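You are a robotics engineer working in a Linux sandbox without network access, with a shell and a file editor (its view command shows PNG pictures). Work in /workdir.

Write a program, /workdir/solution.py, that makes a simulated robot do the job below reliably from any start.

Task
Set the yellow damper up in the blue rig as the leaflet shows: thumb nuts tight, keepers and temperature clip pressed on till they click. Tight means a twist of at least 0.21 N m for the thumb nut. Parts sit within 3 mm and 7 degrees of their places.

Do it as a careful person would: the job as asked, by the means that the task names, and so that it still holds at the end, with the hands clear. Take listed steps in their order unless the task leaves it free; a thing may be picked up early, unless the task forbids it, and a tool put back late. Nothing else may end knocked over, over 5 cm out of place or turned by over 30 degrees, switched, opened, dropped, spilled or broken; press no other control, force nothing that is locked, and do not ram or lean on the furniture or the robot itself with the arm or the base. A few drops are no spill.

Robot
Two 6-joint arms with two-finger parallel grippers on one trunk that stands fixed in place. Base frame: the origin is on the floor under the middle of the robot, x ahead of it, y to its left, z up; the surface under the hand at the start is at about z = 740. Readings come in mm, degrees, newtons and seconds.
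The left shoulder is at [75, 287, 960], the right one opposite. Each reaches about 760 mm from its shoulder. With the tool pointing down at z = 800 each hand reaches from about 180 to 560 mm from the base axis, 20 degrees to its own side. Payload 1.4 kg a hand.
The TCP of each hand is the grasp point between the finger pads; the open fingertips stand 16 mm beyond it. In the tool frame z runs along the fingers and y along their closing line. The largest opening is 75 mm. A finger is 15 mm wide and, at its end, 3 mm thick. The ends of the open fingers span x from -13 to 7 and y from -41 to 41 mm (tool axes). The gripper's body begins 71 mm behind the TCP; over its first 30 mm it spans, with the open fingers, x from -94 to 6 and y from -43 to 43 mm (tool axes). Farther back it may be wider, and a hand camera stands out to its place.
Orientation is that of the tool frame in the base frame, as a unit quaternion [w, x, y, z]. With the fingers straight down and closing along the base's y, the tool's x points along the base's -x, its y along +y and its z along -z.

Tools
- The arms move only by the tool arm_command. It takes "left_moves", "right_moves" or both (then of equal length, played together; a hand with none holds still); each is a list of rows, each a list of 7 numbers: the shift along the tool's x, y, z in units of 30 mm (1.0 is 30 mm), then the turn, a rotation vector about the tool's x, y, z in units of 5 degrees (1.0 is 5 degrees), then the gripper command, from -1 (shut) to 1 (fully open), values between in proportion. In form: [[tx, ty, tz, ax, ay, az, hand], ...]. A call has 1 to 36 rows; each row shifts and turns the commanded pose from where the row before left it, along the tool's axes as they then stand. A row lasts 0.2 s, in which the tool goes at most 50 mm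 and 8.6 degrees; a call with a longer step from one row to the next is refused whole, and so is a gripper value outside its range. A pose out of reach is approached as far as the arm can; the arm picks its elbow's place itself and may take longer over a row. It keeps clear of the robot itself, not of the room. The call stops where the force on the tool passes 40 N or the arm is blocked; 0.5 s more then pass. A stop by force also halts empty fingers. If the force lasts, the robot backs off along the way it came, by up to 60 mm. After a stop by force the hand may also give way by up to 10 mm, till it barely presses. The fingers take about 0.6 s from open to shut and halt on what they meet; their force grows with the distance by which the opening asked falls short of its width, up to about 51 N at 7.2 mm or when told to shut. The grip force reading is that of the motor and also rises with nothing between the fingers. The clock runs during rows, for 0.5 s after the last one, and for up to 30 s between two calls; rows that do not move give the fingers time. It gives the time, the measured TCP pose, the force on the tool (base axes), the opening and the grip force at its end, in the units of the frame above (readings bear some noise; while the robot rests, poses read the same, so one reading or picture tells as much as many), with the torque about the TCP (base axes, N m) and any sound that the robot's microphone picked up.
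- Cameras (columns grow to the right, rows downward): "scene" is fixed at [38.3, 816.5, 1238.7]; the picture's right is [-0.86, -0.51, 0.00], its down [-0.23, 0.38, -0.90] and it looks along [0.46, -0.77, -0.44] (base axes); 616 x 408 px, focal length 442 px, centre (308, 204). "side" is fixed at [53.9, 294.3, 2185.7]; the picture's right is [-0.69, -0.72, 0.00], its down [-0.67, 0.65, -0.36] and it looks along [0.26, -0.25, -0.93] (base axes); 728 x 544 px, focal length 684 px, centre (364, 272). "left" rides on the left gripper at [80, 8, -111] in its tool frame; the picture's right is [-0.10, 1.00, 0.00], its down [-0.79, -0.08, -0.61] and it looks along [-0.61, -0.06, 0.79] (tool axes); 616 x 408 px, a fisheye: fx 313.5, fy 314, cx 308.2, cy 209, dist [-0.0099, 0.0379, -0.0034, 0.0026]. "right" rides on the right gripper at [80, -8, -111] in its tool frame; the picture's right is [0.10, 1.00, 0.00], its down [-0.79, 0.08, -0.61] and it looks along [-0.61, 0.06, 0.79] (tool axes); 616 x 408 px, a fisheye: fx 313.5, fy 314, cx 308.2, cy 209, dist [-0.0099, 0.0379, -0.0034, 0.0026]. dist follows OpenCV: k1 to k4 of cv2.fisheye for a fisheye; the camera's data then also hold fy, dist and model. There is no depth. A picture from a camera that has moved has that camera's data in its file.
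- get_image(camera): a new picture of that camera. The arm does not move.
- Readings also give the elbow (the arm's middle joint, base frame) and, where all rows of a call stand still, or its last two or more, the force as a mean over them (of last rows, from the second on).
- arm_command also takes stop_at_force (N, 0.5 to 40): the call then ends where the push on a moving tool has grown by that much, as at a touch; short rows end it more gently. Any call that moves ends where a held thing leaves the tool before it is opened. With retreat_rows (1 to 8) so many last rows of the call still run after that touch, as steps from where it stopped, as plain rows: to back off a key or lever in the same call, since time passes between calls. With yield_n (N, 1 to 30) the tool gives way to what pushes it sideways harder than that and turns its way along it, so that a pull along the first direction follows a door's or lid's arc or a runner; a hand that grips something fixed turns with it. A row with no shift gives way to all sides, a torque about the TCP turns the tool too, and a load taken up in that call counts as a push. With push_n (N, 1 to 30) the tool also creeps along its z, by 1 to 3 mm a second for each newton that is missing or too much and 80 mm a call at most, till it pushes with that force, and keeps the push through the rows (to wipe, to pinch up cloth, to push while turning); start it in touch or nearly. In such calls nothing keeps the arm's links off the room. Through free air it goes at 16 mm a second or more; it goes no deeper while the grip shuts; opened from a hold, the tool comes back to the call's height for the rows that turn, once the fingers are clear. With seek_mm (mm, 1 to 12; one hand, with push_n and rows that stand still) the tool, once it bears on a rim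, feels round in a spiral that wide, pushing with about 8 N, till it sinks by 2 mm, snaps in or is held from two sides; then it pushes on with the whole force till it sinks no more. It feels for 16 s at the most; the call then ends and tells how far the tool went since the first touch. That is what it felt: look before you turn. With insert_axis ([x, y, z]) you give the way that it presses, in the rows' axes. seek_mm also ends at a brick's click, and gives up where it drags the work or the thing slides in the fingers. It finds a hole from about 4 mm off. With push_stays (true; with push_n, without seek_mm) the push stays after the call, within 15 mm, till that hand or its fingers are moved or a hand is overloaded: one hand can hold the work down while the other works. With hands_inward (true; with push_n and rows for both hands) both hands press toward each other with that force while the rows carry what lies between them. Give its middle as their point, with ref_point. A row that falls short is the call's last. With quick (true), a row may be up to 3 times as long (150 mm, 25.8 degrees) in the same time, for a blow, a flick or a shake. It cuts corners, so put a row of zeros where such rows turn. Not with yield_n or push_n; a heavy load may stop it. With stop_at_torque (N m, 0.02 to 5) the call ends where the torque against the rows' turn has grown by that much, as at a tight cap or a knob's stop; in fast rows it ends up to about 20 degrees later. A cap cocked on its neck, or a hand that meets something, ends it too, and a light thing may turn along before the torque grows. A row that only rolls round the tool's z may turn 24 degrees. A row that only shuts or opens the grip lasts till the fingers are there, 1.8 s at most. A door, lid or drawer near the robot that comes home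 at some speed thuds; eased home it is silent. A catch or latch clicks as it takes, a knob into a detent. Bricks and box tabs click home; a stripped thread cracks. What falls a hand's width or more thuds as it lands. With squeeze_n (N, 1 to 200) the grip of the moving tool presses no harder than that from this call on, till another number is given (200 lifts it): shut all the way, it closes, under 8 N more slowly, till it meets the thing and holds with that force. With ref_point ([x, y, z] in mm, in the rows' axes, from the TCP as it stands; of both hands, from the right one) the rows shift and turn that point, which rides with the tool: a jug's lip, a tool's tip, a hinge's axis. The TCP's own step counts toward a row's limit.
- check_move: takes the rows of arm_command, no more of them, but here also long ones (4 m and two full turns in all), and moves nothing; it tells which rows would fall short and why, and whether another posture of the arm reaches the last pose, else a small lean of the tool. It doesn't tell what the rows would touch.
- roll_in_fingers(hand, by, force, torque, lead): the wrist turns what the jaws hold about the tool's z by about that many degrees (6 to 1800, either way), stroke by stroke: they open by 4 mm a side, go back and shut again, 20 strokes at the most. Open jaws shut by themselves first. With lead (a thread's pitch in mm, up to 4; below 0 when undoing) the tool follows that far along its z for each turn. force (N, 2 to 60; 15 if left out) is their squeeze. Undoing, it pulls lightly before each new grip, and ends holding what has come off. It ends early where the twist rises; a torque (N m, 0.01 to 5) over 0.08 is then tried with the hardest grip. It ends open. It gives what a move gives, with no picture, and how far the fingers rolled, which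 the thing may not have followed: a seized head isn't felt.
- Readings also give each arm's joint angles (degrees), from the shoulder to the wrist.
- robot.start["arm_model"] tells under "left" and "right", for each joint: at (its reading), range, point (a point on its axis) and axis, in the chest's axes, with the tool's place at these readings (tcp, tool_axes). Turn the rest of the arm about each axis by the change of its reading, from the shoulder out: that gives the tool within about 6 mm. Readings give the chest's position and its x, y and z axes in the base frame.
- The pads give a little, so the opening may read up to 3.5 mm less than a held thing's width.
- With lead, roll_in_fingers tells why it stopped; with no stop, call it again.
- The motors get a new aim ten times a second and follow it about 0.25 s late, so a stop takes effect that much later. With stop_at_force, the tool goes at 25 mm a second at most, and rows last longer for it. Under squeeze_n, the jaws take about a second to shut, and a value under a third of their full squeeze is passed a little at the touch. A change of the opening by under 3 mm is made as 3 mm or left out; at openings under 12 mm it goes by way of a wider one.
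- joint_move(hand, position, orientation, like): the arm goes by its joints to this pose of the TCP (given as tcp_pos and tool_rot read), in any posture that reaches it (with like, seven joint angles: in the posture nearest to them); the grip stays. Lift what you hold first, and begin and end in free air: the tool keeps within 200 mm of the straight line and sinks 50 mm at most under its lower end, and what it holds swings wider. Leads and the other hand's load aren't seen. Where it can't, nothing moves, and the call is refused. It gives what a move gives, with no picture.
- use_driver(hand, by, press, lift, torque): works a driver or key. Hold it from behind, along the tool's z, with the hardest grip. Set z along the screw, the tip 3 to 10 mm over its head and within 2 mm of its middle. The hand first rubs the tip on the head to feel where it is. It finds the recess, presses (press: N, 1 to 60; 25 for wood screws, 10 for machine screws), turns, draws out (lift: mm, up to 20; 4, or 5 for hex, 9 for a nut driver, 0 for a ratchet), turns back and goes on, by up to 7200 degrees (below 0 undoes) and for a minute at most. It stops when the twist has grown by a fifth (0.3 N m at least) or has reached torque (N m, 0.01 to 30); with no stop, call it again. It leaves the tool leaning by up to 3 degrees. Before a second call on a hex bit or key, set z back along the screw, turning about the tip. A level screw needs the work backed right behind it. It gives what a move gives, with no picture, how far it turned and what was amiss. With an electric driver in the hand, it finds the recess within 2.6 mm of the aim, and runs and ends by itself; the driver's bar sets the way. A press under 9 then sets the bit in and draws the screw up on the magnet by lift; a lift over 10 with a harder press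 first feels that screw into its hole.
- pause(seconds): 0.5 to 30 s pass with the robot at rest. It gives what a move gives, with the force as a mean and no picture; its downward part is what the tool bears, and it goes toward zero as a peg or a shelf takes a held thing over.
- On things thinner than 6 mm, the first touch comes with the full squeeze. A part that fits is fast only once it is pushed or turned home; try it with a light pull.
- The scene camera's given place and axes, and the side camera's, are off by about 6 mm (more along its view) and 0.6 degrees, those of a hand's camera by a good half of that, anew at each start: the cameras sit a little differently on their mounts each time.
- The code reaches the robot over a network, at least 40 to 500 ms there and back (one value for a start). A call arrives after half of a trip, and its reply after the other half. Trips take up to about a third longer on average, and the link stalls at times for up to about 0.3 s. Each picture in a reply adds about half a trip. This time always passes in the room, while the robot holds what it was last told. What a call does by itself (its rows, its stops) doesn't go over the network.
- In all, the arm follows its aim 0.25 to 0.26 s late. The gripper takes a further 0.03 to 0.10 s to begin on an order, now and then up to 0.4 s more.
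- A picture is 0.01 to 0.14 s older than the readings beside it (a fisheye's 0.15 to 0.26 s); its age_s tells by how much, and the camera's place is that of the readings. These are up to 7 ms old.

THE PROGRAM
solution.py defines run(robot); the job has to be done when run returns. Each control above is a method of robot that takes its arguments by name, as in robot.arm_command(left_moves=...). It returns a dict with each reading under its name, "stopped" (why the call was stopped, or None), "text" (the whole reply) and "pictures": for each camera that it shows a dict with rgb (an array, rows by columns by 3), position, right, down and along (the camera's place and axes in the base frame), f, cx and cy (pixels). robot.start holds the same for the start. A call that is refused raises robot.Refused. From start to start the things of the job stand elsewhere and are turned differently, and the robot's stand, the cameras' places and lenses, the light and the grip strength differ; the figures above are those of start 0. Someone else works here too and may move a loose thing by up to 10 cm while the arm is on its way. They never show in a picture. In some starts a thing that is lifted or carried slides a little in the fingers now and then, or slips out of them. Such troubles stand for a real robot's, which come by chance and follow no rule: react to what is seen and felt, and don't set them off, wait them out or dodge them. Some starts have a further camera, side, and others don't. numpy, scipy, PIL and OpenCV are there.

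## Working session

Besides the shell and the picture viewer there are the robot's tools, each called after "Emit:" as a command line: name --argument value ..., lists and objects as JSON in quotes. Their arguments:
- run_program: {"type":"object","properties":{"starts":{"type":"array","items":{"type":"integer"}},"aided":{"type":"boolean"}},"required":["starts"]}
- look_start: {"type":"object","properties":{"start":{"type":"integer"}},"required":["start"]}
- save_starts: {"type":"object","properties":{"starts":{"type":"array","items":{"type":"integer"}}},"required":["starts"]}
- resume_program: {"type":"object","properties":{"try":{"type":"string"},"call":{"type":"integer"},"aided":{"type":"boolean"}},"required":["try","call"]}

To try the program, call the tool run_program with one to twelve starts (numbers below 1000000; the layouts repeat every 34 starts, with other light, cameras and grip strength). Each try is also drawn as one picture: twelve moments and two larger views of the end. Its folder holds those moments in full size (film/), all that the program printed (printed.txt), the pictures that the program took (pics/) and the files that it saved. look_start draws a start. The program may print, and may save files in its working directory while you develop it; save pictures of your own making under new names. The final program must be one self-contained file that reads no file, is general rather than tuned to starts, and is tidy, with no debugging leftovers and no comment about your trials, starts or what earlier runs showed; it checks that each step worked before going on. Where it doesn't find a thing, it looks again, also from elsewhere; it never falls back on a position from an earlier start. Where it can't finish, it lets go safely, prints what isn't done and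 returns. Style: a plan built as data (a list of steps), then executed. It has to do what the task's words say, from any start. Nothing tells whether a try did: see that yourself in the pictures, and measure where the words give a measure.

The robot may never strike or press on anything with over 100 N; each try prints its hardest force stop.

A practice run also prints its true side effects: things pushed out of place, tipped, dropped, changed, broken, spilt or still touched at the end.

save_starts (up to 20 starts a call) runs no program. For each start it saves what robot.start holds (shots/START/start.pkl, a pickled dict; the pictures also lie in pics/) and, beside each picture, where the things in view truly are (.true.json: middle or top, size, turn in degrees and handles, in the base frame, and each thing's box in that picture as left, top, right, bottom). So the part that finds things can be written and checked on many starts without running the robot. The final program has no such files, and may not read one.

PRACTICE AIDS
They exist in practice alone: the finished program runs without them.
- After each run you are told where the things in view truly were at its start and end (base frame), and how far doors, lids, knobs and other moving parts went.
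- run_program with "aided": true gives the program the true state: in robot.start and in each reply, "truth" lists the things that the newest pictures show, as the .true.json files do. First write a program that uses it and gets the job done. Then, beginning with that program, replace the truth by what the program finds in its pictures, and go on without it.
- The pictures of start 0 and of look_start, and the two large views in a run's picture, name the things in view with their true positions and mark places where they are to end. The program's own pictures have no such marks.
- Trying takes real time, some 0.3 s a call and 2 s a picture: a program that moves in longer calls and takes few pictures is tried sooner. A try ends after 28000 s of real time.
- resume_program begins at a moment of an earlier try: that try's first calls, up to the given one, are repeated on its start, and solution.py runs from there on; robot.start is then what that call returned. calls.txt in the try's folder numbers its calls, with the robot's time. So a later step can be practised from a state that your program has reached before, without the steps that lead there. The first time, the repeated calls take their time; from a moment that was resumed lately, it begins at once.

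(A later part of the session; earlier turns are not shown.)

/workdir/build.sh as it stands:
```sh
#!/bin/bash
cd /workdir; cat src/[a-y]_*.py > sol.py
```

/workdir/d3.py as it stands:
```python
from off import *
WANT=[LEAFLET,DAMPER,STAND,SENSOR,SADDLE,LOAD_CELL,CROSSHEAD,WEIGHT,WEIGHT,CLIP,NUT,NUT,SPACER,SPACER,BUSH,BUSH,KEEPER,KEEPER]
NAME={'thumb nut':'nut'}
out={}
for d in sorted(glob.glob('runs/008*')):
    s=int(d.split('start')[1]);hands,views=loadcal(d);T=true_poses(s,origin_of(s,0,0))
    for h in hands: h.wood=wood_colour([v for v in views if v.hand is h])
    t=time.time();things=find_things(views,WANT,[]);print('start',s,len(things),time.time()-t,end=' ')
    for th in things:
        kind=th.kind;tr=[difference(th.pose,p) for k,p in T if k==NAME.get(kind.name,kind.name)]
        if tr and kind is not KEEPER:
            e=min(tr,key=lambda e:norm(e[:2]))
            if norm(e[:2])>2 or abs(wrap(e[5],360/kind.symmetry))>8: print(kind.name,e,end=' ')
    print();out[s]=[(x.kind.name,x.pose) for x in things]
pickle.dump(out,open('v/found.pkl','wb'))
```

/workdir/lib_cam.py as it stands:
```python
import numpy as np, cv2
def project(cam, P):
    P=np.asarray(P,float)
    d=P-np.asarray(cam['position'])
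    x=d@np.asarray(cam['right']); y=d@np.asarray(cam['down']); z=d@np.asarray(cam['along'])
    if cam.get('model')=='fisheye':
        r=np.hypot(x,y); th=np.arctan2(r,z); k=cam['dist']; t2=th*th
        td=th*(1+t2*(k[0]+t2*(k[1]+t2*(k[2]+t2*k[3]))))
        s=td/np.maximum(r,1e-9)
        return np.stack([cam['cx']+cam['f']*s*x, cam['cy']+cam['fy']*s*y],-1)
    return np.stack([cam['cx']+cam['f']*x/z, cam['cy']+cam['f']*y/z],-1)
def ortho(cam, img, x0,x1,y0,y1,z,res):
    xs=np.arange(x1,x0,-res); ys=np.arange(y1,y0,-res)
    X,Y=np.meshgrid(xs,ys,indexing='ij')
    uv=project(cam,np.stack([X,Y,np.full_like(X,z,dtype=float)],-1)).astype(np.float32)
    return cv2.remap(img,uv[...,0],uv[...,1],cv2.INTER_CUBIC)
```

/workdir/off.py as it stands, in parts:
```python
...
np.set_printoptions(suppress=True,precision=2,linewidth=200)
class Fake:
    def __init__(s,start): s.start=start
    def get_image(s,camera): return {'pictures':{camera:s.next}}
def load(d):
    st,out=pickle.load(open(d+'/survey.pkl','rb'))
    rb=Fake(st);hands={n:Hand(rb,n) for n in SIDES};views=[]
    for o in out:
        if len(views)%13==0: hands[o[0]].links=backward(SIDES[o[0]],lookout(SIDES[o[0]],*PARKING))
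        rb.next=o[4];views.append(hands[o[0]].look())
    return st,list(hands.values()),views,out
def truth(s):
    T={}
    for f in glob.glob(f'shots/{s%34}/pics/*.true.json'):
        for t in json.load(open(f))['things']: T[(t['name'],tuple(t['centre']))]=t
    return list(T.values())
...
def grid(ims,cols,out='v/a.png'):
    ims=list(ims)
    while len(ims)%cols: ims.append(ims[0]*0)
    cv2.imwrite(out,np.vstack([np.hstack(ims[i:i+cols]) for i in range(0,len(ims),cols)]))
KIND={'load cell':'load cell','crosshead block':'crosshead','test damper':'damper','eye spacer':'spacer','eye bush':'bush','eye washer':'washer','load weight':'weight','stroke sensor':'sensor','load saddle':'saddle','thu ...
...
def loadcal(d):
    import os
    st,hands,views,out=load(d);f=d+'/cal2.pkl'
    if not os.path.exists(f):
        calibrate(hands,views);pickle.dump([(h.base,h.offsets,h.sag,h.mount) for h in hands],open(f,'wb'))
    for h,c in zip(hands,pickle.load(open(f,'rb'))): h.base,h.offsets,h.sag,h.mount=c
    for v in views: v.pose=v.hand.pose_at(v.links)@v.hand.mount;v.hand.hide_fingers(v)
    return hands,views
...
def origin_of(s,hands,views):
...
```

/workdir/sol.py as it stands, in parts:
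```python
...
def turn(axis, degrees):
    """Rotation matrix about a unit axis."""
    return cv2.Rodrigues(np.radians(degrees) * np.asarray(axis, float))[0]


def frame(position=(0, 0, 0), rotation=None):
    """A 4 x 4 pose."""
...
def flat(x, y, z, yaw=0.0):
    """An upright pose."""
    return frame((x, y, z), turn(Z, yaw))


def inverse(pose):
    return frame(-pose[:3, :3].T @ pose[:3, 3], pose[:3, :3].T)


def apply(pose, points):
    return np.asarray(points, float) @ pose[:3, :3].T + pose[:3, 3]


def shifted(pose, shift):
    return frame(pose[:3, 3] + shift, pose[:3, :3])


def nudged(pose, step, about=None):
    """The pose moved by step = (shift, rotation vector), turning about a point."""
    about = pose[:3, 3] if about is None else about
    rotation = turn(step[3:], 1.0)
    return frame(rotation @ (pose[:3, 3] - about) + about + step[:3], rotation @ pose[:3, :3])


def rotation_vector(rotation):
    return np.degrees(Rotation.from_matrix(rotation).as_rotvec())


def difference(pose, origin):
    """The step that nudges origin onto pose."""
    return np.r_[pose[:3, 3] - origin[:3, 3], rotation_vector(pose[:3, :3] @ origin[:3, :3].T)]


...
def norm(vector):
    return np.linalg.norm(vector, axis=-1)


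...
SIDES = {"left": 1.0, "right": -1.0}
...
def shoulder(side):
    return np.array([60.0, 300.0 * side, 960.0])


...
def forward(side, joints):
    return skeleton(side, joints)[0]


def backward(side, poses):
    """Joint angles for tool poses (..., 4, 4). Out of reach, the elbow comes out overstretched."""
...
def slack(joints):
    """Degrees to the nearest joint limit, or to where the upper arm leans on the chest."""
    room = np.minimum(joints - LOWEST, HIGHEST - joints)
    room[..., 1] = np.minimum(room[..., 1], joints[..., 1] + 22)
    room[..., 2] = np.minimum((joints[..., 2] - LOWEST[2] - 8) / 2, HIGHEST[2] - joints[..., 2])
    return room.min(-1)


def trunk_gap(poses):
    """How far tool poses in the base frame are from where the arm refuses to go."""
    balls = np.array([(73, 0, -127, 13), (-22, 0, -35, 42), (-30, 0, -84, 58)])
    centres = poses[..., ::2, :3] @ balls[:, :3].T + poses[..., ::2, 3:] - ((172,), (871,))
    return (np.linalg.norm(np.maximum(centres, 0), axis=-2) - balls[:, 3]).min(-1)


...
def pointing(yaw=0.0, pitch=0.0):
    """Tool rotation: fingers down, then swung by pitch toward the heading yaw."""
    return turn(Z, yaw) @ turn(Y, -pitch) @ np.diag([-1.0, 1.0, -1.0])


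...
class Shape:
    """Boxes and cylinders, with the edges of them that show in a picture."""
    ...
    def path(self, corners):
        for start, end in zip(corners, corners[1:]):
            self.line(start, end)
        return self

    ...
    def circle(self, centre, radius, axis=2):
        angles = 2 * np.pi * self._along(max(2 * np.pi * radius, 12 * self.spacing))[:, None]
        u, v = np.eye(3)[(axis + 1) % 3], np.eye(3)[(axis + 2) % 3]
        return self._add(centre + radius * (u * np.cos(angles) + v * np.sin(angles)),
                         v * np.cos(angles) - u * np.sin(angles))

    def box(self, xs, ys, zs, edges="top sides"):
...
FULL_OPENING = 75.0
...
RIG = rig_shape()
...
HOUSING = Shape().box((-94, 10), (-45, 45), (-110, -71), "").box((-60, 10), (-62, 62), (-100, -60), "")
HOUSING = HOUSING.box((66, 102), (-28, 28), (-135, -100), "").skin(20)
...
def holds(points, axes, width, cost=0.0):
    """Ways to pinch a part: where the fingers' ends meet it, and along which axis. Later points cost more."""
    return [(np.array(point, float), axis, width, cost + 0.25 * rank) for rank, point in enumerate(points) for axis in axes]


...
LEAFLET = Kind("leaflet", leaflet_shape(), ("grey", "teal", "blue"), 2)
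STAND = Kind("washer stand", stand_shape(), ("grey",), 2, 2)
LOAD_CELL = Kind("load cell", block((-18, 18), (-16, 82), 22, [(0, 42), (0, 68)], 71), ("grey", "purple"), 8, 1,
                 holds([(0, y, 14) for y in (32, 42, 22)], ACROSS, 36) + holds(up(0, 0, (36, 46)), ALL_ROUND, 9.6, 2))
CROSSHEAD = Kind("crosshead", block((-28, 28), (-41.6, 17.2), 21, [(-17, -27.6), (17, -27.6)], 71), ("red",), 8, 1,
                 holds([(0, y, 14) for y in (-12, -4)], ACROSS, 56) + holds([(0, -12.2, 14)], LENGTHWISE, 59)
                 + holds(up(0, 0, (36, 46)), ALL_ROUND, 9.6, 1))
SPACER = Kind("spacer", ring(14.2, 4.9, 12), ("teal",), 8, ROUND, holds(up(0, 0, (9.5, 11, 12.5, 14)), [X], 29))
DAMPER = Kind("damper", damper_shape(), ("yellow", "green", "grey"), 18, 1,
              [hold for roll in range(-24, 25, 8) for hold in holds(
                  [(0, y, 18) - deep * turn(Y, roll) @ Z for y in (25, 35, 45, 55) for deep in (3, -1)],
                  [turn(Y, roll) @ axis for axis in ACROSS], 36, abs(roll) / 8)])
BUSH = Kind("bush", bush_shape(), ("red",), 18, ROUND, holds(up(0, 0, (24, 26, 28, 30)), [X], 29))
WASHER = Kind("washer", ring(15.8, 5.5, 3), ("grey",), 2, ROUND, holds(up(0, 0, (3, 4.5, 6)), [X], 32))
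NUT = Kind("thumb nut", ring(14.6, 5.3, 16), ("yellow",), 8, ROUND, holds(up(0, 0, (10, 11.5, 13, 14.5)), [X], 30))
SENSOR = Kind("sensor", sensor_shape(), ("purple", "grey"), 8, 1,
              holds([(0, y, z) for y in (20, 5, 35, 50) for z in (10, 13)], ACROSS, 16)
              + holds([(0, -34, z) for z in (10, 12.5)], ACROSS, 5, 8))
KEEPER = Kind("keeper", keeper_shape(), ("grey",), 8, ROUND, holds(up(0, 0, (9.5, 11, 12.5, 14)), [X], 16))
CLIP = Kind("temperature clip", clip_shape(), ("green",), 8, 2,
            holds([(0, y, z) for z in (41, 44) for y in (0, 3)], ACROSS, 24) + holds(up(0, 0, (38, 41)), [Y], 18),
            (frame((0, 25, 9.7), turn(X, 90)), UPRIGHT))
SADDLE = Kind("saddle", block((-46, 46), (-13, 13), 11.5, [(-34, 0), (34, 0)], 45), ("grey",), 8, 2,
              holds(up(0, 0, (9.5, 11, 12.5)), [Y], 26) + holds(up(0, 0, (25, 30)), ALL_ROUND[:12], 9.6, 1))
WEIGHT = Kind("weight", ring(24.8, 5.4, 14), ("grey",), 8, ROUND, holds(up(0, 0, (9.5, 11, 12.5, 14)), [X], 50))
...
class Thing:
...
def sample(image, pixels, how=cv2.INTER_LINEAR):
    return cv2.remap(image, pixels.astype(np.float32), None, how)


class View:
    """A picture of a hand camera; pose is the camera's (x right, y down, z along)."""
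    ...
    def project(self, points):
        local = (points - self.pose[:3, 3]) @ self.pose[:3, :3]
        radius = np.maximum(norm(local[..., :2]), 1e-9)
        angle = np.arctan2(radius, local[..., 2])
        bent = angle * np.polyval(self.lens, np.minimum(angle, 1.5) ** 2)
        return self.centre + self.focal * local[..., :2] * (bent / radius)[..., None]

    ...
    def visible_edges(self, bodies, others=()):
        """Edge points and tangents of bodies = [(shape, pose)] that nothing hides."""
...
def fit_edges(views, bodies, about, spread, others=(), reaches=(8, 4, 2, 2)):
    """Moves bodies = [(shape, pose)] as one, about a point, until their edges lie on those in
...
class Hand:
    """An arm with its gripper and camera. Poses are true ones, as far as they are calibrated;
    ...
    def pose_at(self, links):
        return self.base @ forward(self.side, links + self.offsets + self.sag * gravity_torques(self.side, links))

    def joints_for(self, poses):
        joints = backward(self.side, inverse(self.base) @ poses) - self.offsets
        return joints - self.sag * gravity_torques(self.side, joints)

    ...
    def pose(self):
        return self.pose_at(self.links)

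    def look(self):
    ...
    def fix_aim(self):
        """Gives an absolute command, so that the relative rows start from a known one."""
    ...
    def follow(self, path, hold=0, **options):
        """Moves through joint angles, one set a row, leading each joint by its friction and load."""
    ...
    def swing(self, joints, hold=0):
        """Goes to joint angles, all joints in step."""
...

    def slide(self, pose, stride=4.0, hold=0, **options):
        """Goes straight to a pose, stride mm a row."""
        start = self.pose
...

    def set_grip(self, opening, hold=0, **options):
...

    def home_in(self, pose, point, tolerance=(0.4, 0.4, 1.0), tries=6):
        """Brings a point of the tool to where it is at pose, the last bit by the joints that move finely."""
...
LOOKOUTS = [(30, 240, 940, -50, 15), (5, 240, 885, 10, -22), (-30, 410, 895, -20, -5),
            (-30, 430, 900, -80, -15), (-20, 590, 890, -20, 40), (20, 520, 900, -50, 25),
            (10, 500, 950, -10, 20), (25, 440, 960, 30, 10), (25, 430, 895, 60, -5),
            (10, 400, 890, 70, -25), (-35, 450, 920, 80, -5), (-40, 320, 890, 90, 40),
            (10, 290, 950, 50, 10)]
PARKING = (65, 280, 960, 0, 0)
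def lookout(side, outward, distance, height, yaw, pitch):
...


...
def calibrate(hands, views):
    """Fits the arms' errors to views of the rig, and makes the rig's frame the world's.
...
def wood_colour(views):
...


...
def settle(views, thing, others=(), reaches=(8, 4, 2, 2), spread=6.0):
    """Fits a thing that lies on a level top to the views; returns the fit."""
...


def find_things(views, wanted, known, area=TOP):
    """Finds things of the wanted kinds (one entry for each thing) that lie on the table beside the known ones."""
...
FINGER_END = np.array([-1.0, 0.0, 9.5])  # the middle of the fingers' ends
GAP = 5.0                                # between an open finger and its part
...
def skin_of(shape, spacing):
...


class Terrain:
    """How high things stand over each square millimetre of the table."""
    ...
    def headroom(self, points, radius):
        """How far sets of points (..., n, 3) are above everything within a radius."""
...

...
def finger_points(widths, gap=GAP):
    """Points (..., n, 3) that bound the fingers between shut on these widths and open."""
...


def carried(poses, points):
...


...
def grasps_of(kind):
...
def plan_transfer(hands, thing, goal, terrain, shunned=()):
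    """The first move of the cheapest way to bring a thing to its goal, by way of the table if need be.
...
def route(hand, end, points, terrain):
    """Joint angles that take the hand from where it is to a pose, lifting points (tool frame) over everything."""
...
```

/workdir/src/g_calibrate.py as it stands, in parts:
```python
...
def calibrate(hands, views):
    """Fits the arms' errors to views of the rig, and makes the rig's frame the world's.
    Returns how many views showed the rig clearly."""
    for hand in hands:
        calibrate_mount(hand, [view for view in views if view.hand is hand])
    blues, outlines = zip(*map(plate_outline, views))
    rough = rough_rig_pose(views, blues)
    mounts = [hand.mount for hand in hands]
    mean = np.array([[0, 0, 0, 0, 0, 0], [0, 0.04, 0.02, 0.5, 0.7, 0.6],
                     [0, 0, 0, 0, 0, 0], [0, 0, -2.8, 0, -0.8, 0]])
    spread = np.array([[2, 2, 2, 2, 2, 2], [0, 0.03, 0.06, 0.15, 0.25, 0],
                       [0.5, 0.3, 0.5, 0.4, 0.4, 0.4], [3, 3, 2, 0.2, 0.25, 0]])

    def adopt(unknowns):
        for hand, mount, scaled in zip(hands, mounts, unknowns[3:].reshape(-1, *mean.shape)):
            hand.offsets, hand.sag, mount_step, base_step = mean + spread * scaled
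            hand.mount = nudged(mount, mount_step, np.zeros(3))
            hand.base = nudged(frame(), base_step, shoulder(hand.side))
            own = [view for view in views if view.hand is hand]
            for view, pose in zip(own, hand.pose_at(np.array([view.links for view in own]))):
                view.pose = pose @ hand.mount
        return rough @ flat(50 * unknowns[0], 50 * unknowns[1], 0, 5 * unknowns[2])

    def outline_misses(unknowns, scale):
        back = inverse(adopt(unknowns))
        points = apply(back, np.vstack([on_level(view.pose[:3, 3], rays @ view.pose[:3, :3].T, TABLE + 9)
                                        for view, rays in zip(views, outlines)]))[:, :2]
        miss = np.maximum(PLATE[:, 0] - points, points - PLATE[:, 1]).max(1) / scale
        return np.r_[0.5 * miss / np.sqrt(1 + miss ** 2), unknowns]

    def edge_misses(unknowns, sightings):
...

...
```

```bash
cd /workdir && cat > src/j_steps.py <<'E'
# ---------------------------------------------------------------- the plan

@dataclass(frozen=True, eq=False)
class Step:
    label: str
    kind: Kind
    seat: tuple   # where the part's origin ends on the rig
    entry: float  # the origin's height at which the part meets its pins
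    finish: str = "rest"

    @property
    def goal(self):
        return flat(*self.seat)


CELL_PIN, CROSSHEAD_PIN = (0, 146.3), (0, -103.6)
PINS = (("load cell", CELL_PIN), ("crosshead", CROSSHEAD_PIN))
STEPS = [
    Step("load cell on its pad", LOAD_CELL, (*CELL_PIN, 18), 42),
    Step("crosshead on the carriage", CROSSHEAD, (*CROSSHEAD_PIN, 18.3), 42),
    *(Step(f"spacer on the {name} pin", SPACER, (*pin, 40), 89) for name, pin in PINS),
    Step("damper on both pins", DAMPER, (0, 21.3, 44), 81),
    *(Step(f"bush on the {name} pin", BUSH, (*pin, 52), 89) for name, pin in PINS),
    *(Step(f"washer on the {name} pin", WASHER, (*pin, 79), 89) for name, pin in PINS),
    *(Step(f"thumb nut tight on the {name} pin", NUT, (*pin, 82), 89, "screw") for name, pin in PINS),
    Step("sensor on its studs", SENSOR, (-66, -8, 28), 46),
    *(Step(f"keeper on the {name} stud", KEEPER, (-66, y, 39), 51, "click") for name, y in (("left", 92), ("right", -108))),
    Step("temperature clip on the green band", CLIP, (0, 86.2, 53.6), 72, "click"),
    Step("saddle on its posts", SADDLE, (0, 27, 80), 101.5),
    Step("first weight on the saddle", WEIGHT, (0, 27, 91.5), 125),
    Step("second weight on the saddle", WEIGHT, (0, 27, 105.5), 125),
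]
TO_FIND = [LEAFLET, DAMPER, STAND, SENSOR, SADDLE, LOAD_CELL, CROSSHEAD, WEIGHT, WEIGHT, CLIP,
           NUT, NUT, SPACER, SPACER, BUSH, BUSH, KEEPER, KEEPER]


E
cat > src/k_bench.py <<'E'
# ---------------------------------------------------------------- the work at the bench

class Setback(Exception):
    """A move didn't come off; the step may be tried again."""


def note(*words):
    pass


class Bench:
    def __init__(self, robot):
        self.hands = [Hand(robot, name) for name in SIDES]
        self.loose, self.placed = [], []
        self.working = None

    def bodies(self, without=None):
        return [(RIG, frame())] + [thing.body for thing in self.loose + self.placed if thing is not without]

    def park(self, hand):
        hand.swing(backward(hand.side, lookout(hand.side, *PARKING)))

    def survey(self):
        views = []
        for hand in self.hands:
            hand.fix_aim()
            self.park(hand)
        for hand in self.hands:
            for place in LOOKOUTS:
                hand.swing(backward(hand.side, lookout(hand.side, *place)), 3)
                views.append(hand.look())
            self.park(hand)
        calibrate(self.hands, views)
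        for hand in self.hands:
            hand.wood = wood_colour([view for view in views if view.hand is hand])
        self.loose = find_things(views, TO_FIND, [])
        for stand in [thing for thing in self.loose if thing.kind is STAND]:
            self.loose += [Thing(WASHER, stand.pose @ flat(0, y, 19)) for y in (-30, 30)]
        return views

    def travel(self, hand, pose, terrain, thing=None, held=None):
        """Goes over everything to a pose, with what the hand holds."""
        if self.working not in (None, hand):
            other, self.working = self.working, None
            parking = other.pose_at(backward(other.side, lookout(other.side, *PARKING)))
            self.travel(other, parking, Terrain(self.bodies()))
        self.working = hand
        points = [finger_points(hand.opening, 0), HOUSING]
        if thing:
            points.append(apply(held, skin_of(thing.kind.shape, 8.0)))
        hand.fix_aim()
        if hand.follow(route(hand, pose, np.vstack(points), terrain), 1):
            raise Setback("the arm was stopped on its way")

    def pick(self, thing, transfer):
        """Takes a thing; returns its pose in the tool frame."""
        hand = transfer.hand
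        hand.opening = min(transfer.width + 2 * GAP, FULL_OPENING)
        self.travel(hand, shifted(thing.pose @ transfer.grasp, 30 * Z), Terrain(self.bodies()))
        view, before = hand.look(), thing.pose
        fit = settle([view], thing, self.bodies(thing), (14, 8, 4, 2, 2), 4)
        note("pick look", view, [thing.body], fit)
        if fit.support < 0.3:
            raise Setback("it isn't where it was")
        tool = thing.pose @ transfer.grasp
        for lift, tolerance in ((14, (1, 1, 3)), (2, (1, 1, 1.5)), (0, (1, 1, 0.5))):
            hand.slide(shifted(tool, lift * Z))
            hand.home_in(shifted(tool, lift * Z), FINGER_END, tolerance)
        note("at grasp", difference(hand.pose @ frame(FINGER_END), tool @ frame(FINGER_END)))
        hand.set_grip(0)
        note("shut", hand.width, transfer.width, difference(hand.pose @ frame(FINGER_END), tool @ frame(FINGER_END)))
        if abs(hand.width + 1 - transfer.width) > 3.5:
            raise Setback("the fingers didn't shut on it")
        held = inverse(hand.pose) @ thing.pose
        held[1, 3] -= (held @ transfer.grasp @ frame(FINGER_END))[1, 3]
        hand.slide(shifted(hand.pose, 30 * Z), 6)
        return held

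    def sight(self, hand, thing, held):
        """From one picture: where the rig is seen to be, and how the thing sits in the hand."""
        view = hand.look()
        tool, grip = hand.pose, apply(hand.pose, FINGER_END)
        rig = fit_edges([view], self.bodies()[:1] + [other.body for other in self.placed], grip, (2, 2, 1.5, 0.3, 0.3, 0.3),
                        [(thing.kind.shape, tool @ held)], (8, 4, 2, 2))
        axes = np.kron(np.eye(2), tool[:3, :3]) * (1.5, 0.4, 1.5, 0.7, 2.0, 0.7)
        fit = fit_edges([view], [(thing.kind.shape, tool @ held)], grip, axes @ axes.T, reaches=(10, 5, 3, 2))
        seen = nudged(tool @ held, fit.step, grip)
        note("rig", view, [(RIG, nudged(frame(), rig.step, grip))], rig)
        note("held", view, [(thing.kind.shape, seen)], fit)
        return nudged(frame(), rig.step, grip), inverse(tool) @ seen


E
cat > dev.py <<'E'
import sys;sys.path.insert(0,'/workdir')
import sol
from sol import *
import pickle,time,os,re
np.set_printoptions(suppress=True,precision=2,linewidth=200)
KINDS={k.name:k for k in vars(sol).values() if isinstance(k,Kind)}
TRUE={'load cell':'load cell','crosshead':'crosshead block','damper':'test damper','spacer':'eye spacer','bush':'eye bush','washer':'eye washer','weight':'load weight','sensor':'stroke sensor','saddle':'load saddle','thumb nut':'thumb nut','keeper':'sensor keeper'}
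class Spy:
    def __init__(s,robot,n=0): s.r=robot;s.n=n;s.start=robot.start;s.Refused=robot.Refused;s.truth=None;s.t=robot.start.get('time_s',0);s.f=open('calls.log','a')
    def __getattr__(s,k):
        def call(**kw):
            r=getattr(s.r,k)(**kw);s.n+=1;s.truth=r.get('truth',s.truth);s.t=r.get('time_s',s.t)
            h='left' if 'left_moves' in kw or kw.get('hand')=='left' else 'right'
            if k!='get_image':
                t=r['text'];ex=[l for l in t.split('\n') if not re.match(r'(left|right)[_ ]|time_s|chest',l)]
                s.f.write('%d %s %.1f %s %s F%s T%s w%s %s %s\n'%(s.n,k,s.t,h,r.get(h+'_tcp_pos'),r.get(h+'_ft_force'),r.get(h+'_wrist_torque'),r.get(h+'_grip_width'),{a:(len(b) if 'moves' in a else b) for a,b in kw.items() if a not in('position','orientation','like','hand')},' | '.join(ex)[:600]));s.f.flush()
            return r
        return call
class G: spy=None;k=0;last=None;f=None;views=[]
def say(*a):
    if G.f is None: G.f=open('log.txt','a')
    print('[%d %.0f]'%(G.spy.n,G.spy.t),*[('%.2f'%x if isinstance(x,float) else x) for x in a],file=G.f,flush=True)
def note(*a):
    if len(a)>1 and isinstance(a[1],View):
        v,bodies,fit=a[1:4]
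        if G.last is None or G.last[0] is not v:
            G.k+=1;G.last=(v,cv2.resize(v.rgb[...,::-1].copy(),None,fx=2,fy=2,interpolation=cv2.INTER_CUBIC))
            os.makedirs('o',exist_ok=True)
        im=G.last[1];col=(255,0,255) if a[0]!='rig' else (0,255,0)
        for u in v.project(v.visible_edges(bodies)[0]): cv2.circle(im,tuple(((u+.5)*32-8).astype(int)),12,col,-1,cv2.LINE_AA,4)
        cv2.imwrite('o/%04d.jpg'%G.spy.n,im)
        names={id(k.shape):k.name for k in KINDS.values()}
        with open('views.pkl','ab') as f: pickle.dump(dict(n=G.spy.n,tag=a[0],png=cv2.imencode('.png',v.rgb)[1],free=cv2.imencode('.png',v.free)[1],pose=v.pose,focal=v.focal,centre=v.centre,lens=v.lens,tool=v.pose@inverse(v.hand.mount),hand=v.hand.name,wood=v.hand.wood,bodies=[(names.get(id(s),'rig'),p) for s,p in bodies],truth=G.spy.truth,support=fit.support),f)
        say(a[0],'step',fit.step,'sup',fit.support,'n',fit.count,*a[4:])
    else: say(*a)
sol.note=note
def dump(b,name):
    hs=[{k:v for k,v in vars(h).items() if k!='robot'} for h in b.hands]
    ex={k:v for k,v in vars(b).items() if k not in('hands','loose','placed','working','views')}
    pickle.dump((G.spy.n,hs,[[(t.kind.name,t.pose) for t in L] for L in (b.loose,b.placed)],b.working and b.working.name),open(name+'.pkl','wb'));say('checkpoint',name)
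def restore(robot,path):
    n,hs,L,w=pickle.load(open(path,'rb'));G.spy=Spy(robot,n);b=Bench.__new__(Bench);b.hands=[]
    for d in hs:
        h=Hand.__new__(Hand);vars(h).update(d);h.robot=G.spy;b.hands.append(h)
    b.loose,b.placed=[[Thing(KINDS[k],p) for k,p in l] for l in L];b.working=next((h for h in b.hands if h.name==w),None)
    return b
def fresh(robot):
    G.spy=Spy(robot);return Bench(G.spy)
def tr(kind):
    return [(t['centre'],t['yaw'],t['tilt'],t['foot_top_z']) for t in G.spy.truth or [] if t['name']==TRUE.get(kind.name) or 'clip' in t['name'] and kind is CLIP]
E
./build.sh; cat > pl.py <<'E'
from off import *
import sol
KINDS={k.name:k for k in vars(sol).values() if isinstance(k,Kind)}
t=time.time()
for k in KINDS.values():
    if k.holds: print(k.name,grasps_of(k).poses.shape[:2],end='; ')
print(time.time()-t)
F=pickle.load(open('v/found.pkl','rb'))
for d in sorted(glob.glob('runs/008*')):
    s=int(d.split('start')[1])
    if sys.argv[1:] and str(s) not in sys.argv[1:]: continue
    hands,views=loadcal(d)
    b=Bench.__new__(Bench);b.hands=hands;b.placed=[];b.loose=[Thing(KINDS[k],p) for k,p in F[s]]
    st=[t for t in b.loose if t.kind is STAND][0];b.loose+=[Thing(WASHER,st.pose@flat(0,y,19)) for y in(-30,30)]
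    print('START',s)
    for step in STEPS:
        th=max([t for t in b.loose if t.kind is step.kind],key=lambda t:t.pose[1,3]);txt=''
        for i in range(4):
            t=time.time();T=plan_transfer(hands,th,step.goal,Terrain(b.bodies(th)))
            if T is None: txt+=' NONE';break
            tool=th.pose@T.grasp;txt+=' | %s c%.0f p%.0f r%.0f w%.0f %.1fs'%(T.hand.name[0],T.cost,-np.degrees(np.arcsin(tool[2,0])),np.degrees(np.arcsin(tool[2,1])),T.width,time.time()-t)
            th.pose=T.target
            if T.final: break
        print('  %-16s'%step.kind.name,txt);th.pose=step.goal;b.loose.remove(th);b.placed.append(th)
E
OMP_NUM_THREADS=1 python pl.py 0 12
```

```text
load cell (1, 810); crosshead (1, 810); spacer (24, 60); damper (1, 1390); bush (24, 60); washer (24, 45); thumb nut (24, 60); sensor (1, 243); keeper (24, 60); temperature clip (2, 112); saddle (2, 405); weight (24, 60); 2.0748801231384277
START 0
  load cell         | l c6 p30 r-0 w10 0.2s
  crosshead         | r c4 p15 r0 w56 0.2s
  spacer            | l c3 p22 r-0 w29 0.2s
  spacer            | r c3 p22 r-0 w29 0.2s
  damper            | l c6 p22 r8 w36 0.2s
  bush              | l c23 p38 r0 w29 0.4s | l c5 p15 r-0 w29 0.2s
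  bush              | r c5 p15 r-0 w29 0.2s
  washer            | l c11 p15 r-0 w32 0.2s
  washer            NONE
  thumb nut         | l c3 p22 r0 w30 0.2s
  thumb nut         | r c6 p30 r-0 w30 0.1s
  sensor            | r c5 p30 r0 w16 0.1s
  keeper            | l c3 p15 r0 w16 0.2s
  keeper            | r c4 p22 r0 w16 0.2s
  temperature clip  | l c47 p-7 r0 w24 1.3s | l c15 p45 r0 w24 0.1s
  saddle            NONE
  weight            | r c5 p37 r-0 w50 0.1s
  weight            | r c5 p37 r-0 w50 0.1s
START 12
  load cell         | l c10 p45 r-0 w10 0.1s
  crosshead         NONE
  spacer            NONE
  spacer            | r c6 p37 r0 w29 0.1s
  damper            | l c11 p-0 r-16 w36 0.2s
  bush              NONE
  bush              NONE
  washer            NONE
  washer            NONE
  thumb nut         | l c6 p30 r-0 w30 0.1s
  thumb nut         | r c6 p45 r0 w30 0.2s
  sensor            | l c9 p37 r0 w16 0.1s
  keeper            | l c4 p22 r0 w16 0.2s
  keeper            | r c5 p30 r-0 w16 0.2s
  temperature clip  NONE
  saddle            | l c7 p38 r0 w26 0.1s
  weight            | r c20 p22 r-0 w50 0.4s | l c6 p38 r0 w50 0.2s
  weight            | r c20 p15 r-0 w50 0.4s | l c6 p38 r0 w50 0.2s
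```

```bash
cd /workdir && cat >> pl.py <<'E'
E
python - <<'E'
s=open('/workdir/pl.py').read()
s=s.replace("if T is None: txt+=' NONE';break","""if T is None:
                te=Terrain(b.bodies(th));g=grasps_of(th.kind);txt+=' NONE'
                for p in (th.pose,step.goal):
                    for h in hands:
                        tl=p@g.poses;k=(tl[...,2,2]<-.62)&(abs(tl[...,2,1])<.45);w=np.broadcast_to(g.widths,k.shape)[k];tl=tl[k];q=h.joints_for(tl)
                        a=slack(q)>3;a2=a&(slack(h.joints_for(tl+(frame(60*Z)-frame())))>1);a3=a2&(trunk_gap(forward(h.side,q))>8);a4=a3&(te.headroom(carried(tl,HOUSING),14)>4);a5=a4&(te.headroom(carried(tl,finger_points(w)),1.5)>1.2)
                        txt+=' r%.0f %s'%(norm((apply(inverse(h.base),p[:3,3])-shoulder(h.side))[:2]),[int(x.sum()) for x in(a,a2,a3,a4,a5)])
                break""")
open('/workdir/pl.py','w').write(s)
E
OMP_NUM_THREADS=1 python pl.py | grep 'NONE\|START'
```

```text
START 0
  washer            NONE r387 [530, 514, 514, 487, 487] r712 [0, 0, 0, 0, 0] r623 [30, 21, 21, 15, 0] r504 [326, 212, 212, 202, 23]
  saddle            NONE r881 [0, 0, 0, 0, 0] r679 [0, 0, 0, 0, 0] r543 [112, 89, 89, 85, 78] r563 [81, 63, 63, 61, 55]
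START 12
  crosshead         NONE r908 [0, 0, 0, 0, 0] r702 [0, 0, 0, 0, 0] r637 [17, 11, 11, 9, 8] r610 [30, 25, 25, 24, 22]
  spacer            NONE r672 [4, 1, 1, 0, 0] r903 [0, 0, 0, 0, 0] r554 [184, 157, 157, 137, 83] r756 [0, 0, 0, 0, 0]
  bush              NONE r380 [721, 702, 702, 695, 695] r723 [0, 0, 0, 0, 0] r554 [168, 131, 131, 119, 0] r756 [0, 0, 0, 0, 0]
  bush              NONE r607 [72, 57, 57, 49, 49] r370 [728, 705, 705, 653, 653] r637 [24, 20, 20, 16, 0] r610 [48, 40, 40, 40, 0]
  washer            NONE r501 [372, 348, 348, 330, 330] r875 [0, 0, 0, 0, 0] r555 [126, 90, 90, 84, 0] r756 [0, 0, 0, 0, 0]
  washer            NONE r469 [444, 431, 431, 405, 405] r817 [0, 0, 0, 0, 0] r638 [18, 15, 15, 12, 0] r611 [36, 30, 30, 30, 0]
  temperature clip  NONE r552 [0, 0, 0, 0, 0] r967 [0, 0, 0, 0, 0] r565 [8, 6, 6, 6, 6] r716 [0, 0, 0, 0, 0]
START 19
  bush              NONE r676 [0, 0, 0, 0, 0] r1027 [0, 0, 0, 0, 0] r458 [581, 524, 524, 491, 39] r725 [0, 0, 0, 0, 0]
  sensor            NONE r533 [68, 1, 1, 0, 0] r736 [0, 0, 0, 0, 0] r431 [168, 162, 162, 85, 19] r564 [22, 20, 20, 14, 7]
START 22
  bush              NONE r598 [72, 72, 72, 0, 0] r674 [4, 0, 0, 0, 0] r453 [601, 556, 556, 518, 40] r692 [0, 0, 0, 0, 0]
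START 27
START 3
  temperature clip  NONE r584 [0, 0, 0, 0, 0] r1078 [0, 0, 0, 0, 0] r399 [124, 124, 124, 124, 120] r697 [0, 0, 0, 0, 0]
```

```bash
cd /workdir && cat > r1.py <<'E'
from off import *
import lib_cam
for s in range(34):
    T=truth(s);out=[]
    st=pickle.load(open(f'shots/{s}/start.pkl','rb'))
    P=[(KIND[t['name']],t['centre']) for t in T]
    c=st['pictures'].get('side')
    if c is not None:
        g=np.stack(np.meshgrid(np.arange(180,800,3.),np.arange(-600,750,3.),750,indexing='ij'),-1)[:,:,0]
        R=np.array([c['right'],c['down'],c['along']]);l=(g-c['position'])@R.T;u=l[...,:2]/l[...,2:]*c['f']+(c['cx'],c['cy'])
        im=sample(c['rgb'],u).astype(float);gr=ndimage.uniform_filter(((im[...,1]-np.maximum(im[...,0],im[...,2]))/(im.mean(2)+10)>.15)*1.,13)
        dm=[p for k,p in P if k=='damper'][0];gr[norm(g-dm)<120]=0
        P.append(('clip',g[np.unravel_index(gr.argmax(),gr.shape)]))
    for k,p in P:
        r=min(norm((np.array(p)-shoulder(sd))[:2]) for sd in(1,-1))
        if r>635 or k=='clip' and r>540: out.append('%s %.0f'%(k,r))
    print(s,len(T),'side' if c is not None else '',out)
E
python r1.py
```

```text
0 16 side ['saddle 663']
1 16 side []
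2 16 side []
3 16 side ['clip 589']
4 16 side []
5 16 side ['load cell 662']
6 16 side []
7 16 side []
8 16 side []
9 16 side []
10 16 side ['clip 590']
11 16 side []
12 16 side ['load cell 659', 'crosshead 721', 'spacer 679', 'clip 586']
13 16 side ['keeper 648']
14 16 side ['saddle 661']
15 16 side ['crosshead 661', 'keeper 662']
16 16 side []
17 16 side []
18 16 side ['bush 662', 'clip 542']
19 16 side ['bush 675']
20 16 side []
21 16 side []
22 16 side ['clip 616']
23 16 side []
24 16 side ['bush 645', 'clip 691']
25 16 side ['crosshead 645']
26 16 side []
27 16 side []
28 16 side ['load cell 645']
29 16 side []
30 16 side ['crosshead 674']
31 16 side []
32 16 side ['weight 705']
33 16 side ['weight 680']
```

```bash
cd /workdir && cat > r2.py <<'E'
from off import *
for d in sorted(glob.glob('runs/008*')):
    s=int(d.split('start')[1]);hands,views=loadcal(d);o=origin_of(s,0,0)
    st=pickle.load(open(d+'/survey.pkl','rb'))[0]
    print(s,o,st['chest position'],st['chest axes'][0])
    for h in hands: print('   ',apply(h.base,shoulder(h.side))+np.r_[o,740]-shoulder(h.side),rotation_vector(h.base[:3,:3]),h.offsets,h.sag)
F=pickle.load(open('v/found.pkl','rb'));print([p[:3,3] for k,p in F[0] if k=='saddle'])
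E
python r2.py
```

```text
0 [515.56 -21.96] [0.1, -0.0, 959.9] [1.0, -0.0002, 0.0]
    [-2.56 -0.63 -1.67] [-0.08 -0.69 -1.38] [-1.03 -0.11  0.11 -1.08  1.75  1.19] [0.   0.03 0.03 0.47 0.8  0.6 ]
    [-18.27  -1.93  -4.64] [ 0.08 -0.69 -1.38] [ 1.32 -0.36 -1.11 -3.31 -0.63  0.15] [0.   0.07 0.03 0.44 0.7  0.6 ]
12 [615.02  78.16] [-0.1, -0.1, 959.9] [1.0, -0.0002, 0.0]
    [ 1.94 -1.92 -2.89] [ 0.04 -1.34  0.39] [ 0.12  0.9  -0.67  0.9  -0.47 -3.26] [0.   0.04 0.01 0.45 0.68 0.6 ]
    [ 6.22  0.79 -2.35] [ 0.12 -1.06  0.39] [-0.47  0.64 -0.32  1.84  0.27  0.25] [0.   0.04 0.02 0.51 0.62 0.6 ]
19 [514.97 128.15] [0.0, -0.0, 960.0] [1.0, -0.0002, 0.0]
    [-4.93  1.54 -2.25] [ 0.09 -0.84  1.61] [ 1.17  0.37 -0.87 -0.33 -1.62 -2.08] [0.   0.04 0.02 0.5  0.79 0.6 ]
    [13.81 -3.47 -3.68] [-0.12 -1.09  1.61] [-2.26  0.95 -0.27  3.33 -1.57  4.66] [0.   0.03 0.02 0.6  0.65 0.6 ]
22 [515.31  78.25] [0.2, 0.0, 960.1] [1.0, -0.0002, 0.0]
    [ 6.42  0.58 -3.73] [ 0.11 -0.8  -0.55] [-1.6   0.42 -0.31  2.05 -2.75 -1.67] [ 0.    0.02 -0.02  0.57  0.85  0.6 ]
    [-0.33  1.62 -3.14] [ 0.06 -0.67 -0.55] [ 0.55  0.23 -0.38  0.28  0.25 -0.43] [0.   0.03 0.02 0.5  0.76 0.6 ]
27 [465.52  77.94] [-0.1, -0.0, 960.2] [1.0, -0.0002, 0.0]
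    [-4.36 -1.39 -2.1 ] [-0.09 -0.88  1.98] [ 2.16  0.24 -0.42 -0.84  1.18  0.26] [0.   0.03 0.01 0.55 0.78 0.6 ]
    [18.15  2.41 -4.62] [ 0.07 -0.85  1.98] [-1.71 -0.02  0.12  4.12  1.09 -2.07] [0.   0.04 0.05 0.6  0.69 0.6 ]
3 [465.04 178.11] [0.1, 0.1, 960.0] [1.0, 0.0, 0.0]
    [ 4.96 -2.36 -3.77] [ 0.   -0.85 -0.94] [-0.5   0.07 -0.15  1.3   1.84 -1.53] [ 0.    0.04 -0.    0.55  0.74  0.6 ]
    [-5.62 -1.   -3.  ] [ 0.07 -0.73 -0.94] [ 0.9   0.06 -0.54 -0.99 -0.17 -0.36] [0.   0.05 0.02 0.45 0.64 0.6 ]
[array([ 207.36, -259.12,    0.  ])]
```

```bash
cd /workdir && cat > r3.py <<'E'
from off import *
H=[]
for d in sorted(glob.glob('runs/008*')):
    s=int(d.split('start')[1]);hands,views=loadcal(d);o=origin_of(s,0,0)
    st=pickle.load(open(d+'/survey.pkl','rb'))[0]
    for h in hands:
        q=np.delete(st[h.name+'_joint angles'],2);print(s,h.name,forward(h.side,q)[:3,3],difference(shifted(h.pose_at(q),np.r_[o,740]),forward(h.side,q)));H.append((h,o))
for side in (1,-1):
  best=[]
  for x in range(200,620,40):
    for y in range(-200,500,50):
      for z in (760,850,950,1050):
        for yaw in (-45,0,45):
          for p in (0,20,40):
            P=frame((x,side*y,z),pointing(yaw,p));q=backward(side,P)
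            if slack(q)<0: continue
            e=np.array([h.pose_at(q)[:3,3]+np.r_[o,740]-P[:3,3] for h,o in H if h.side==side]);best.append((norm(e.std(0)).round(2),x,y,z,yaw,p,e.mean(0)))
  print(*sorted(best,key=lambda b:b[0])[:3],sep='\n')
E
python r3.py
```

```text
0 left [ 255.76   90.75 1000.81] [ 1.73 -1.19 -1.95  0.77 -2.36  0.86]
0 right [ 253.02 -478.53  998.82] [ -3.65 -11.25  -0.43  -1.95  -4.48  -0.2 ]
12 left [ 237.78  492.3  1023.03] [ 0.17  0.02 -0.76 -1.26 -0.58 -3.  ]
12 right [ 283.01 -429.47  998.14] [-0.65  2.6   0.15  0.97  1.31 -0.32]
19 left [314.94 236.94 999.43] [-1.2  -0.5   1.61 -1.55 -1.03 -1.67]
19 right [ 269.24  -33.35 1000.98] [ 4.26 -7.97 -2.91 -2.25  2.98 -5.38]
22 left [284.24 428.1  997.62] [ 1.09 -4.22 -0.43 -3.36 -0.07 -0.55]
22 right [ 279.37 -182.09  999.77] [-0.37  0.67 -0.79 -0.33 -0.44  0.44]
27 left [291.94 164.11 999.35] [ 0.85 -1.59  0.41  0.62 -2.11  0.1 ]
27 right [ 261.38  -71.27 1000.56] [  5.14 -13.17  -1.81  -3.94   1.98   2.35]
3 left [247.97 342.41 998.62] [-0.85  1.81  0.19  1.56  0.84 -1.97]
3 right [ 397.26 -304.18  883.74] [ 1.19 -0.97 -0.49  0.23 -1.66  0.32]
(np.float64(0.72), 440, 300, 850, 0, 0, array([1.23, 1.06, 0.58]))
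(np.float64(0.77), 440, 300, 760, 0, 0, array([1.96, 1.08, 0.34]))
(np.float64(0.78), 440, 300, 950, 0, 0, array([0.27, 1.03, 0.67]))
(np.float64(0.92), 520, 300, 850, 0, 0, array([ 0.03, -0.25, -0.63]))
(np.float64(0.93), 440, 300, 950, 0, 0, array([-0.15, -0.22, -0.07]))
(np.float64(0.97), 480, 300, 850, 0, 0, array([ 0.38, -0.19, -0.33]))
```

```bash
cd /workdir && python - <<'E'
s=open('src/g_calibrate.py').read()
s=s.replace('''            hand.base = nudged(frame(), base_step, shoulder(hand.side))
''','''            zeroed = frame((460, 300 * hand.side, 850), pointing())  # where the readings are truest
            hand.base = frame(rotation=turn(base_step[3:], 1.0))
            error = hand.pose_at(backward(hand.side, zeroed))[:3, 3] - zeroed[:3, 3]
            hand.base = shifted(hand.base, base_step[:3] - error)
''').replace('[0, 0, -2.8, 0, -0.8, 0]','[0, 0, 0, 0, -0.8, 0]').replace('[3, 3, 2, 0.2, 0.25, 0]','[1.2, 1.2, 1.0, 0.15, 0.25, 0]')
s=s.replace("    back = inverse(adopt(unknowns))\n    for hand in hands:","    note('calibrated', len(sightings), float(np.sum(edge_misses(unknowns, sightings) ** 2)), unknowns)\n    back = inverse(adopt(unknowns))\n    for hand in hands:")
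open('src/g_calibrate.py','w').write(s)
E
./build.sh; rm runs/008*/cal2.pkl; sed -i 's/^class Fake/import sol\nsol.note=lambda *a: print(*a[:3])\nclass Fake/' off.py; OMP_NUM_THREADS=1 python r2.py;  OMP_NUM_THREADS=1 python d3.py
cat > solution.py <<'E'
import sys; sys.path.insert(0,'/workdir')
from dev import *
def run(robot):
    b=fresh(robot);b.survey();dump(b,'c0')
    L,R=b.hands;out=[]
    def at(h,P,yaw,p,roll=0): return frame(P,pointing(yaw,p)@turn(Z,roll))
    for op in (75,0):
      for yaw in (0,-80,80) if op else (0,):
        L.opening=op;L.swing(backward(1,at(L,(400,80,930),yaw-30,10)),2)
        R.swing(backward(-1,frame((330,-120,1010),pointing(90,35))),3)
        v=R.look();out.append((v.rgb,v.pose,L.pose,v.focal,v.centre,v.lens))
    pickle.dump(out,open('hand.pkl','wb'))
    b.park(L);b.park(R);b.working=None
    te=Terrain(b.bodies())
    for p,roll,op in [(55,0,40),(62,0,40),(68,0,40),(-40,0,40),(-48,0,40),(68,90,0),(75,90,0)]:
        P=np.array([60,-470,70.]) if p>0 else np.array([-170,-480,70.])
        T=frame(P,pointing(-15 if p>0 else -30,p)@turn(Z,roll));R.opening=op
        say('slack',slack(R.joints_for(T)),te.headroom(apply(shifted(T,-60*Z),HOUSING)*(1,1,0),14))
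        if slack(R.joints_for(T))<2 or te.headroom(apply(T,HOUSING)*(1,1,0),14)<0: continue
        b.travel(R,T,te)
        zs=[]
        for k in range(22):
            R.slide(shifted(T,-(k+1)*3*Z),3);zs.append((R.pose[2,3],R.force[2],np.degrees(np.arcsin(R.pose[2,2]))+90,R.torque[1]))
            if k>3 and R.force[2]-zs[2][1]>7: break
        say(p,roll,np.array(zs).T)
        R.slide(T,8)
E
```

```text
calibrated 22 69.75464553773651
0 [515.56 -21.96] [0.1, -0.0, 959.9] [1.0, -0.0002, 0.0]
    [-2.59 -0.65 -0.64] [-0.07 -0.67  0.02] [ 0.37 -0.04  0.21 -1.24  1.75  1.19] [0.   0.03 0.03 0.48 0.8  0.6 ]
    [-18.22  -1.92  -5.87] [ 0.08 -0.71  0.02] [-0.09 -0.43 -1.26 -3.09 -0.63  0.18] [0.   0.07 0.02 0.42 0.7  0.6 ]
calibrated 24 58.48126238777152
12 [615.02  78.16] [-0.1, -0.1, 959.9] [1.0, -0.0002, 0.0]
    [ 1.96 -1.94 -3.14] [ 0.04 -1.35 -0.18] [-0.45  0.89 -0.66  0.91 -0.47 -3.24] [0.   0.04 0.01 0.44 0.67 0.6 ]
    [ 6.15  0.96 -1.88] [ 0.11 -1.06 -0.18] [ 0.09  0.65 -0.26  1.76  0.27  0.27] [0.   0.04 0.02 0.51 0.62 0.6 ]
calibrated 22 63.53485197916696
19 [514.97 128.15] [0.0, -0.0, 960.0] [1.0, -0.0002, 0.0]
    [-4.92  1.62 -2.07] [ 0.09 -0.84  0.03] [-0.4   0.39 -0.83 -0.38 -1.62 -2.04] [0.   0.04 0.02 0.5  0.78 0.6 ]
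    [14.03 -3.57 -4.45] [-0.09 -1.11  0.03] [-0.66  0.88 -0.33  3.45 -1.57  4.7 ] [0.   0.03 0.02 0.59 0.68 0.6 ]
calibrated 22 56.823259758027575
22 [515.31  78.25] [0.2, 0.0, 960.1] [1.0, -0.0002, 0.0]
    [ 6.48  0.63 -4.46] [ 0.09 -0.81  0.01] [-1.04  0.37 -0.34  2.14 -2.74 -1.62] [ 0.    0.02 -0.02  0.55  0.84  0.6 ]
    [-0.35  1.64 -3.21] [ 0.05 -0.68  0.01] [-0.    0.23 -0.42  0.32  0.25 -0.41] [0.   0.03 0.02 0.5  0.77 0.6 ]
calibrated 21 47.908382902072276
27 [465.52  77.94] [-0.1, -0.0, 960.2] [1.0, -0.0002, 0.0]
    [-4.34 -1.37 -1.85] [-0.08 -0.88 -0.17] [ 0.01  0.25 -0.34 -0.93  1.19  0.27] [0.   0.03 0.01 0.55 0.76 0.6 ]
    [18.39  2.53 -6.33] [ 0.08 -0.86 -0.17] [ 0.45 -0.19  0.04  4.35  1.09 -2.04] [0.   0.05 0.05 0.57 0.68 0.6 ]
calibrated 21 47.38587019616689
3 [465.04 178.11] [0.1, 0.1, 960.0] [1.0, 0.0, 0.0]
    [ 5.04 -2.35 -4.46] [-0.01 -0.86 -0.  ] [ 0.45  0.01 -0.2   1.41  1.84 -1.44] [ 0.    0.05 -0.01  0.54  0.74  0.6 ]
    [-5.55 -0.81 -3.22] [ 0.05 -0.73 -0.  ] [-0.04 -0.   -0.56 -0.93 -0.17 -0.33] [0.   0.05 0.03 0.45 0.66 0.6 ]
[array([ 207.36, -259.12,    0.  ])]
start 0 18 9.315844774246216 load cell [ 0.1   2.12 -0.   -0.   -0.    0.65] 
start 12 18 10.212861061096191 
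start 19 18 9.702745199203491 
start 22 18 9.190869092941284 
start 27 18 9.869702816009521 
start 3 18 9.06512713432312 
```

Emit:
run_program --starts '[22]'

```text
start 22: the program ran to its end; ended at 211 s after 74 calls; force stops 0; side effects: none; picture: runs/012_start22/film.png
truly, at the start (base frame, mm): load cell middle [383.0, 231.0, 775.0], turned -88.0 degrees; crosshead block middle [614.0, -297.0, 775.0], turned 17.0 degrees; test damper middle [301.0, 39.0, 758.0], turned -89.0 degrees; eye spacer middle [618.0, 202.0, 746.0], turned -143.0 degrees; eye bush middle [623.0, 74.0, 753.0], turned 170.0 degrees; eye washer middle [375.0, 419.0, 760.0], turned -67.0 degrees; load weight middle [357.0, -382.0, 747.0], turned 37.0 degrees; eye spacer middle [371.0, -166.0, 746.0], turned -133.0 degrees; eye bush middle [475.0, -252.0, 753.0], turned 67.0 degrees; eye washer middle [399.0, 364.0, 760.0], turned -67.0 degrees; load weight middle [471.0, -350.0, 747.0], turned 35.0 degrees; stroke sensor middle [350.0, 23.0, 748.0], turned 87.0 degrees; load saddle middle [367.0, -248.0, 762.0], turned -87.0 degrees; thumb nut middle [452.0, 542.0, 748.0], turned 62.0 degrees; sensor keeper middle [416.0, 95.0, 747.0], turned -75.0 degrees; thumb nut middle [615.0, -166.0, 748.0], turned -160.0 degrees
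truly, at the end (base frame, mm): load cell middle [383.0, 231.0, 775.0], turned -88.0 degrees; crosshead block middle [614.0, -297.0, 775.0], turned 17.0 degrees; test damper middle [301.0, 39.0, 758.0], turned -89.0 degrees; eye spacer middle [618.0, 202.0, 746.0], turned -143.0 degrees; eye bush middle [623.0, 74.0, 753.0], turned 170.0 degrees; eye washer middle [375.0, 419.0, 760.0], turned -67.0 degrees; load weight middle [357.0, -382.0, 747.0], turned 37.0 degrees; eye spacer middle [371.0, -166.0, 746.0], turned -133.0 degrees; eye bush middle [475.0, -252.0, 753.0], turned 67.0 degrees; eye washer middle [399.0, 364.0, 760.0], turned -67.0 degrees; load weight middle [471.0, -350.0, 747.0], turned 35.0 degrees; stroke sensor middle [350.0, 23.0, 748.0], turned 87.0 degrees; load saddle middle [367.0, -248.0, 762.0], turned -87.0 degrees; thumb nut middle [452.0, 542.0, 748.0], turned 62.0 degrees; sensor keeper middle [416.0, 95.0, 747.0], turned -75.0 degrees; thumb nut middle [615.0, -166.0, 748.0], turned -160.0 degrees
```

```bash
cd /workdir && cat runs/012_start22/log.txt | cut -c1-220; cat > h1.py <<'E'
from off import *
ims=[]
for rgb,pose,L,f,c,lens in pickle.load(open('runs/012_start22/hand.pkl','rb')):
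    v=View.__new__(View);v.rgb,v.pose,v.focal,v.centre,v.lens=rgb,pose,f,c,lens
    im=cv2.resize((255*(rgb[...,::-1]/255)**.6).astype(np.uint8),None,fx=1.3,fy=1.3,interpolation=cv2.INTER_CUBIC)
    S=Shape(4).box((-94,10),(-45,45),(-110,-71),'top foot sides').box((66,102),(-28,28),(-135,-100),'top foot sides')
    for u in v.project(apply(L,S.points)): cv2.circle(im,tuple((u*1.3).astype(int)),1,(0,255,0),-1)
    ims.append(im)
grid(ims,2)
E
python h1.py
```

```text
[58 140] calibrated 22 87.63 [-0.2  -0.21 -0.   -0.54  0.12 -0.26  1.24 -1.39 -0.79  0.   -0.66 -0.71  0.75  0.12  0.   -1.49  1.16  0.03 -1.02  0.37 -0.96  0.04  0.25  0.58  0.52 -0.09  0.   -0.02 -0.1  -0.35  0.43  0.1
  0.   -0.06  0.36 -0.02 -0.16 -0.   -1.62 -0.82  0.52  1.07 -0.89  0.72 -0.03 -0.25 -0.18  0.21  0.53  0.  ]
[58 140] checkpoint c0
[74 211] slack 46.03 -13.60
[74 211] slack 47.67 -13.60
[74 211] slack 35.54 -13.60
[74 211] slack -3.93 -13.60
[74 211] slack -14.89 -13.60
[74 211] slack 24.95 -26.70
[74 211] slack 11.66 -26.70
```

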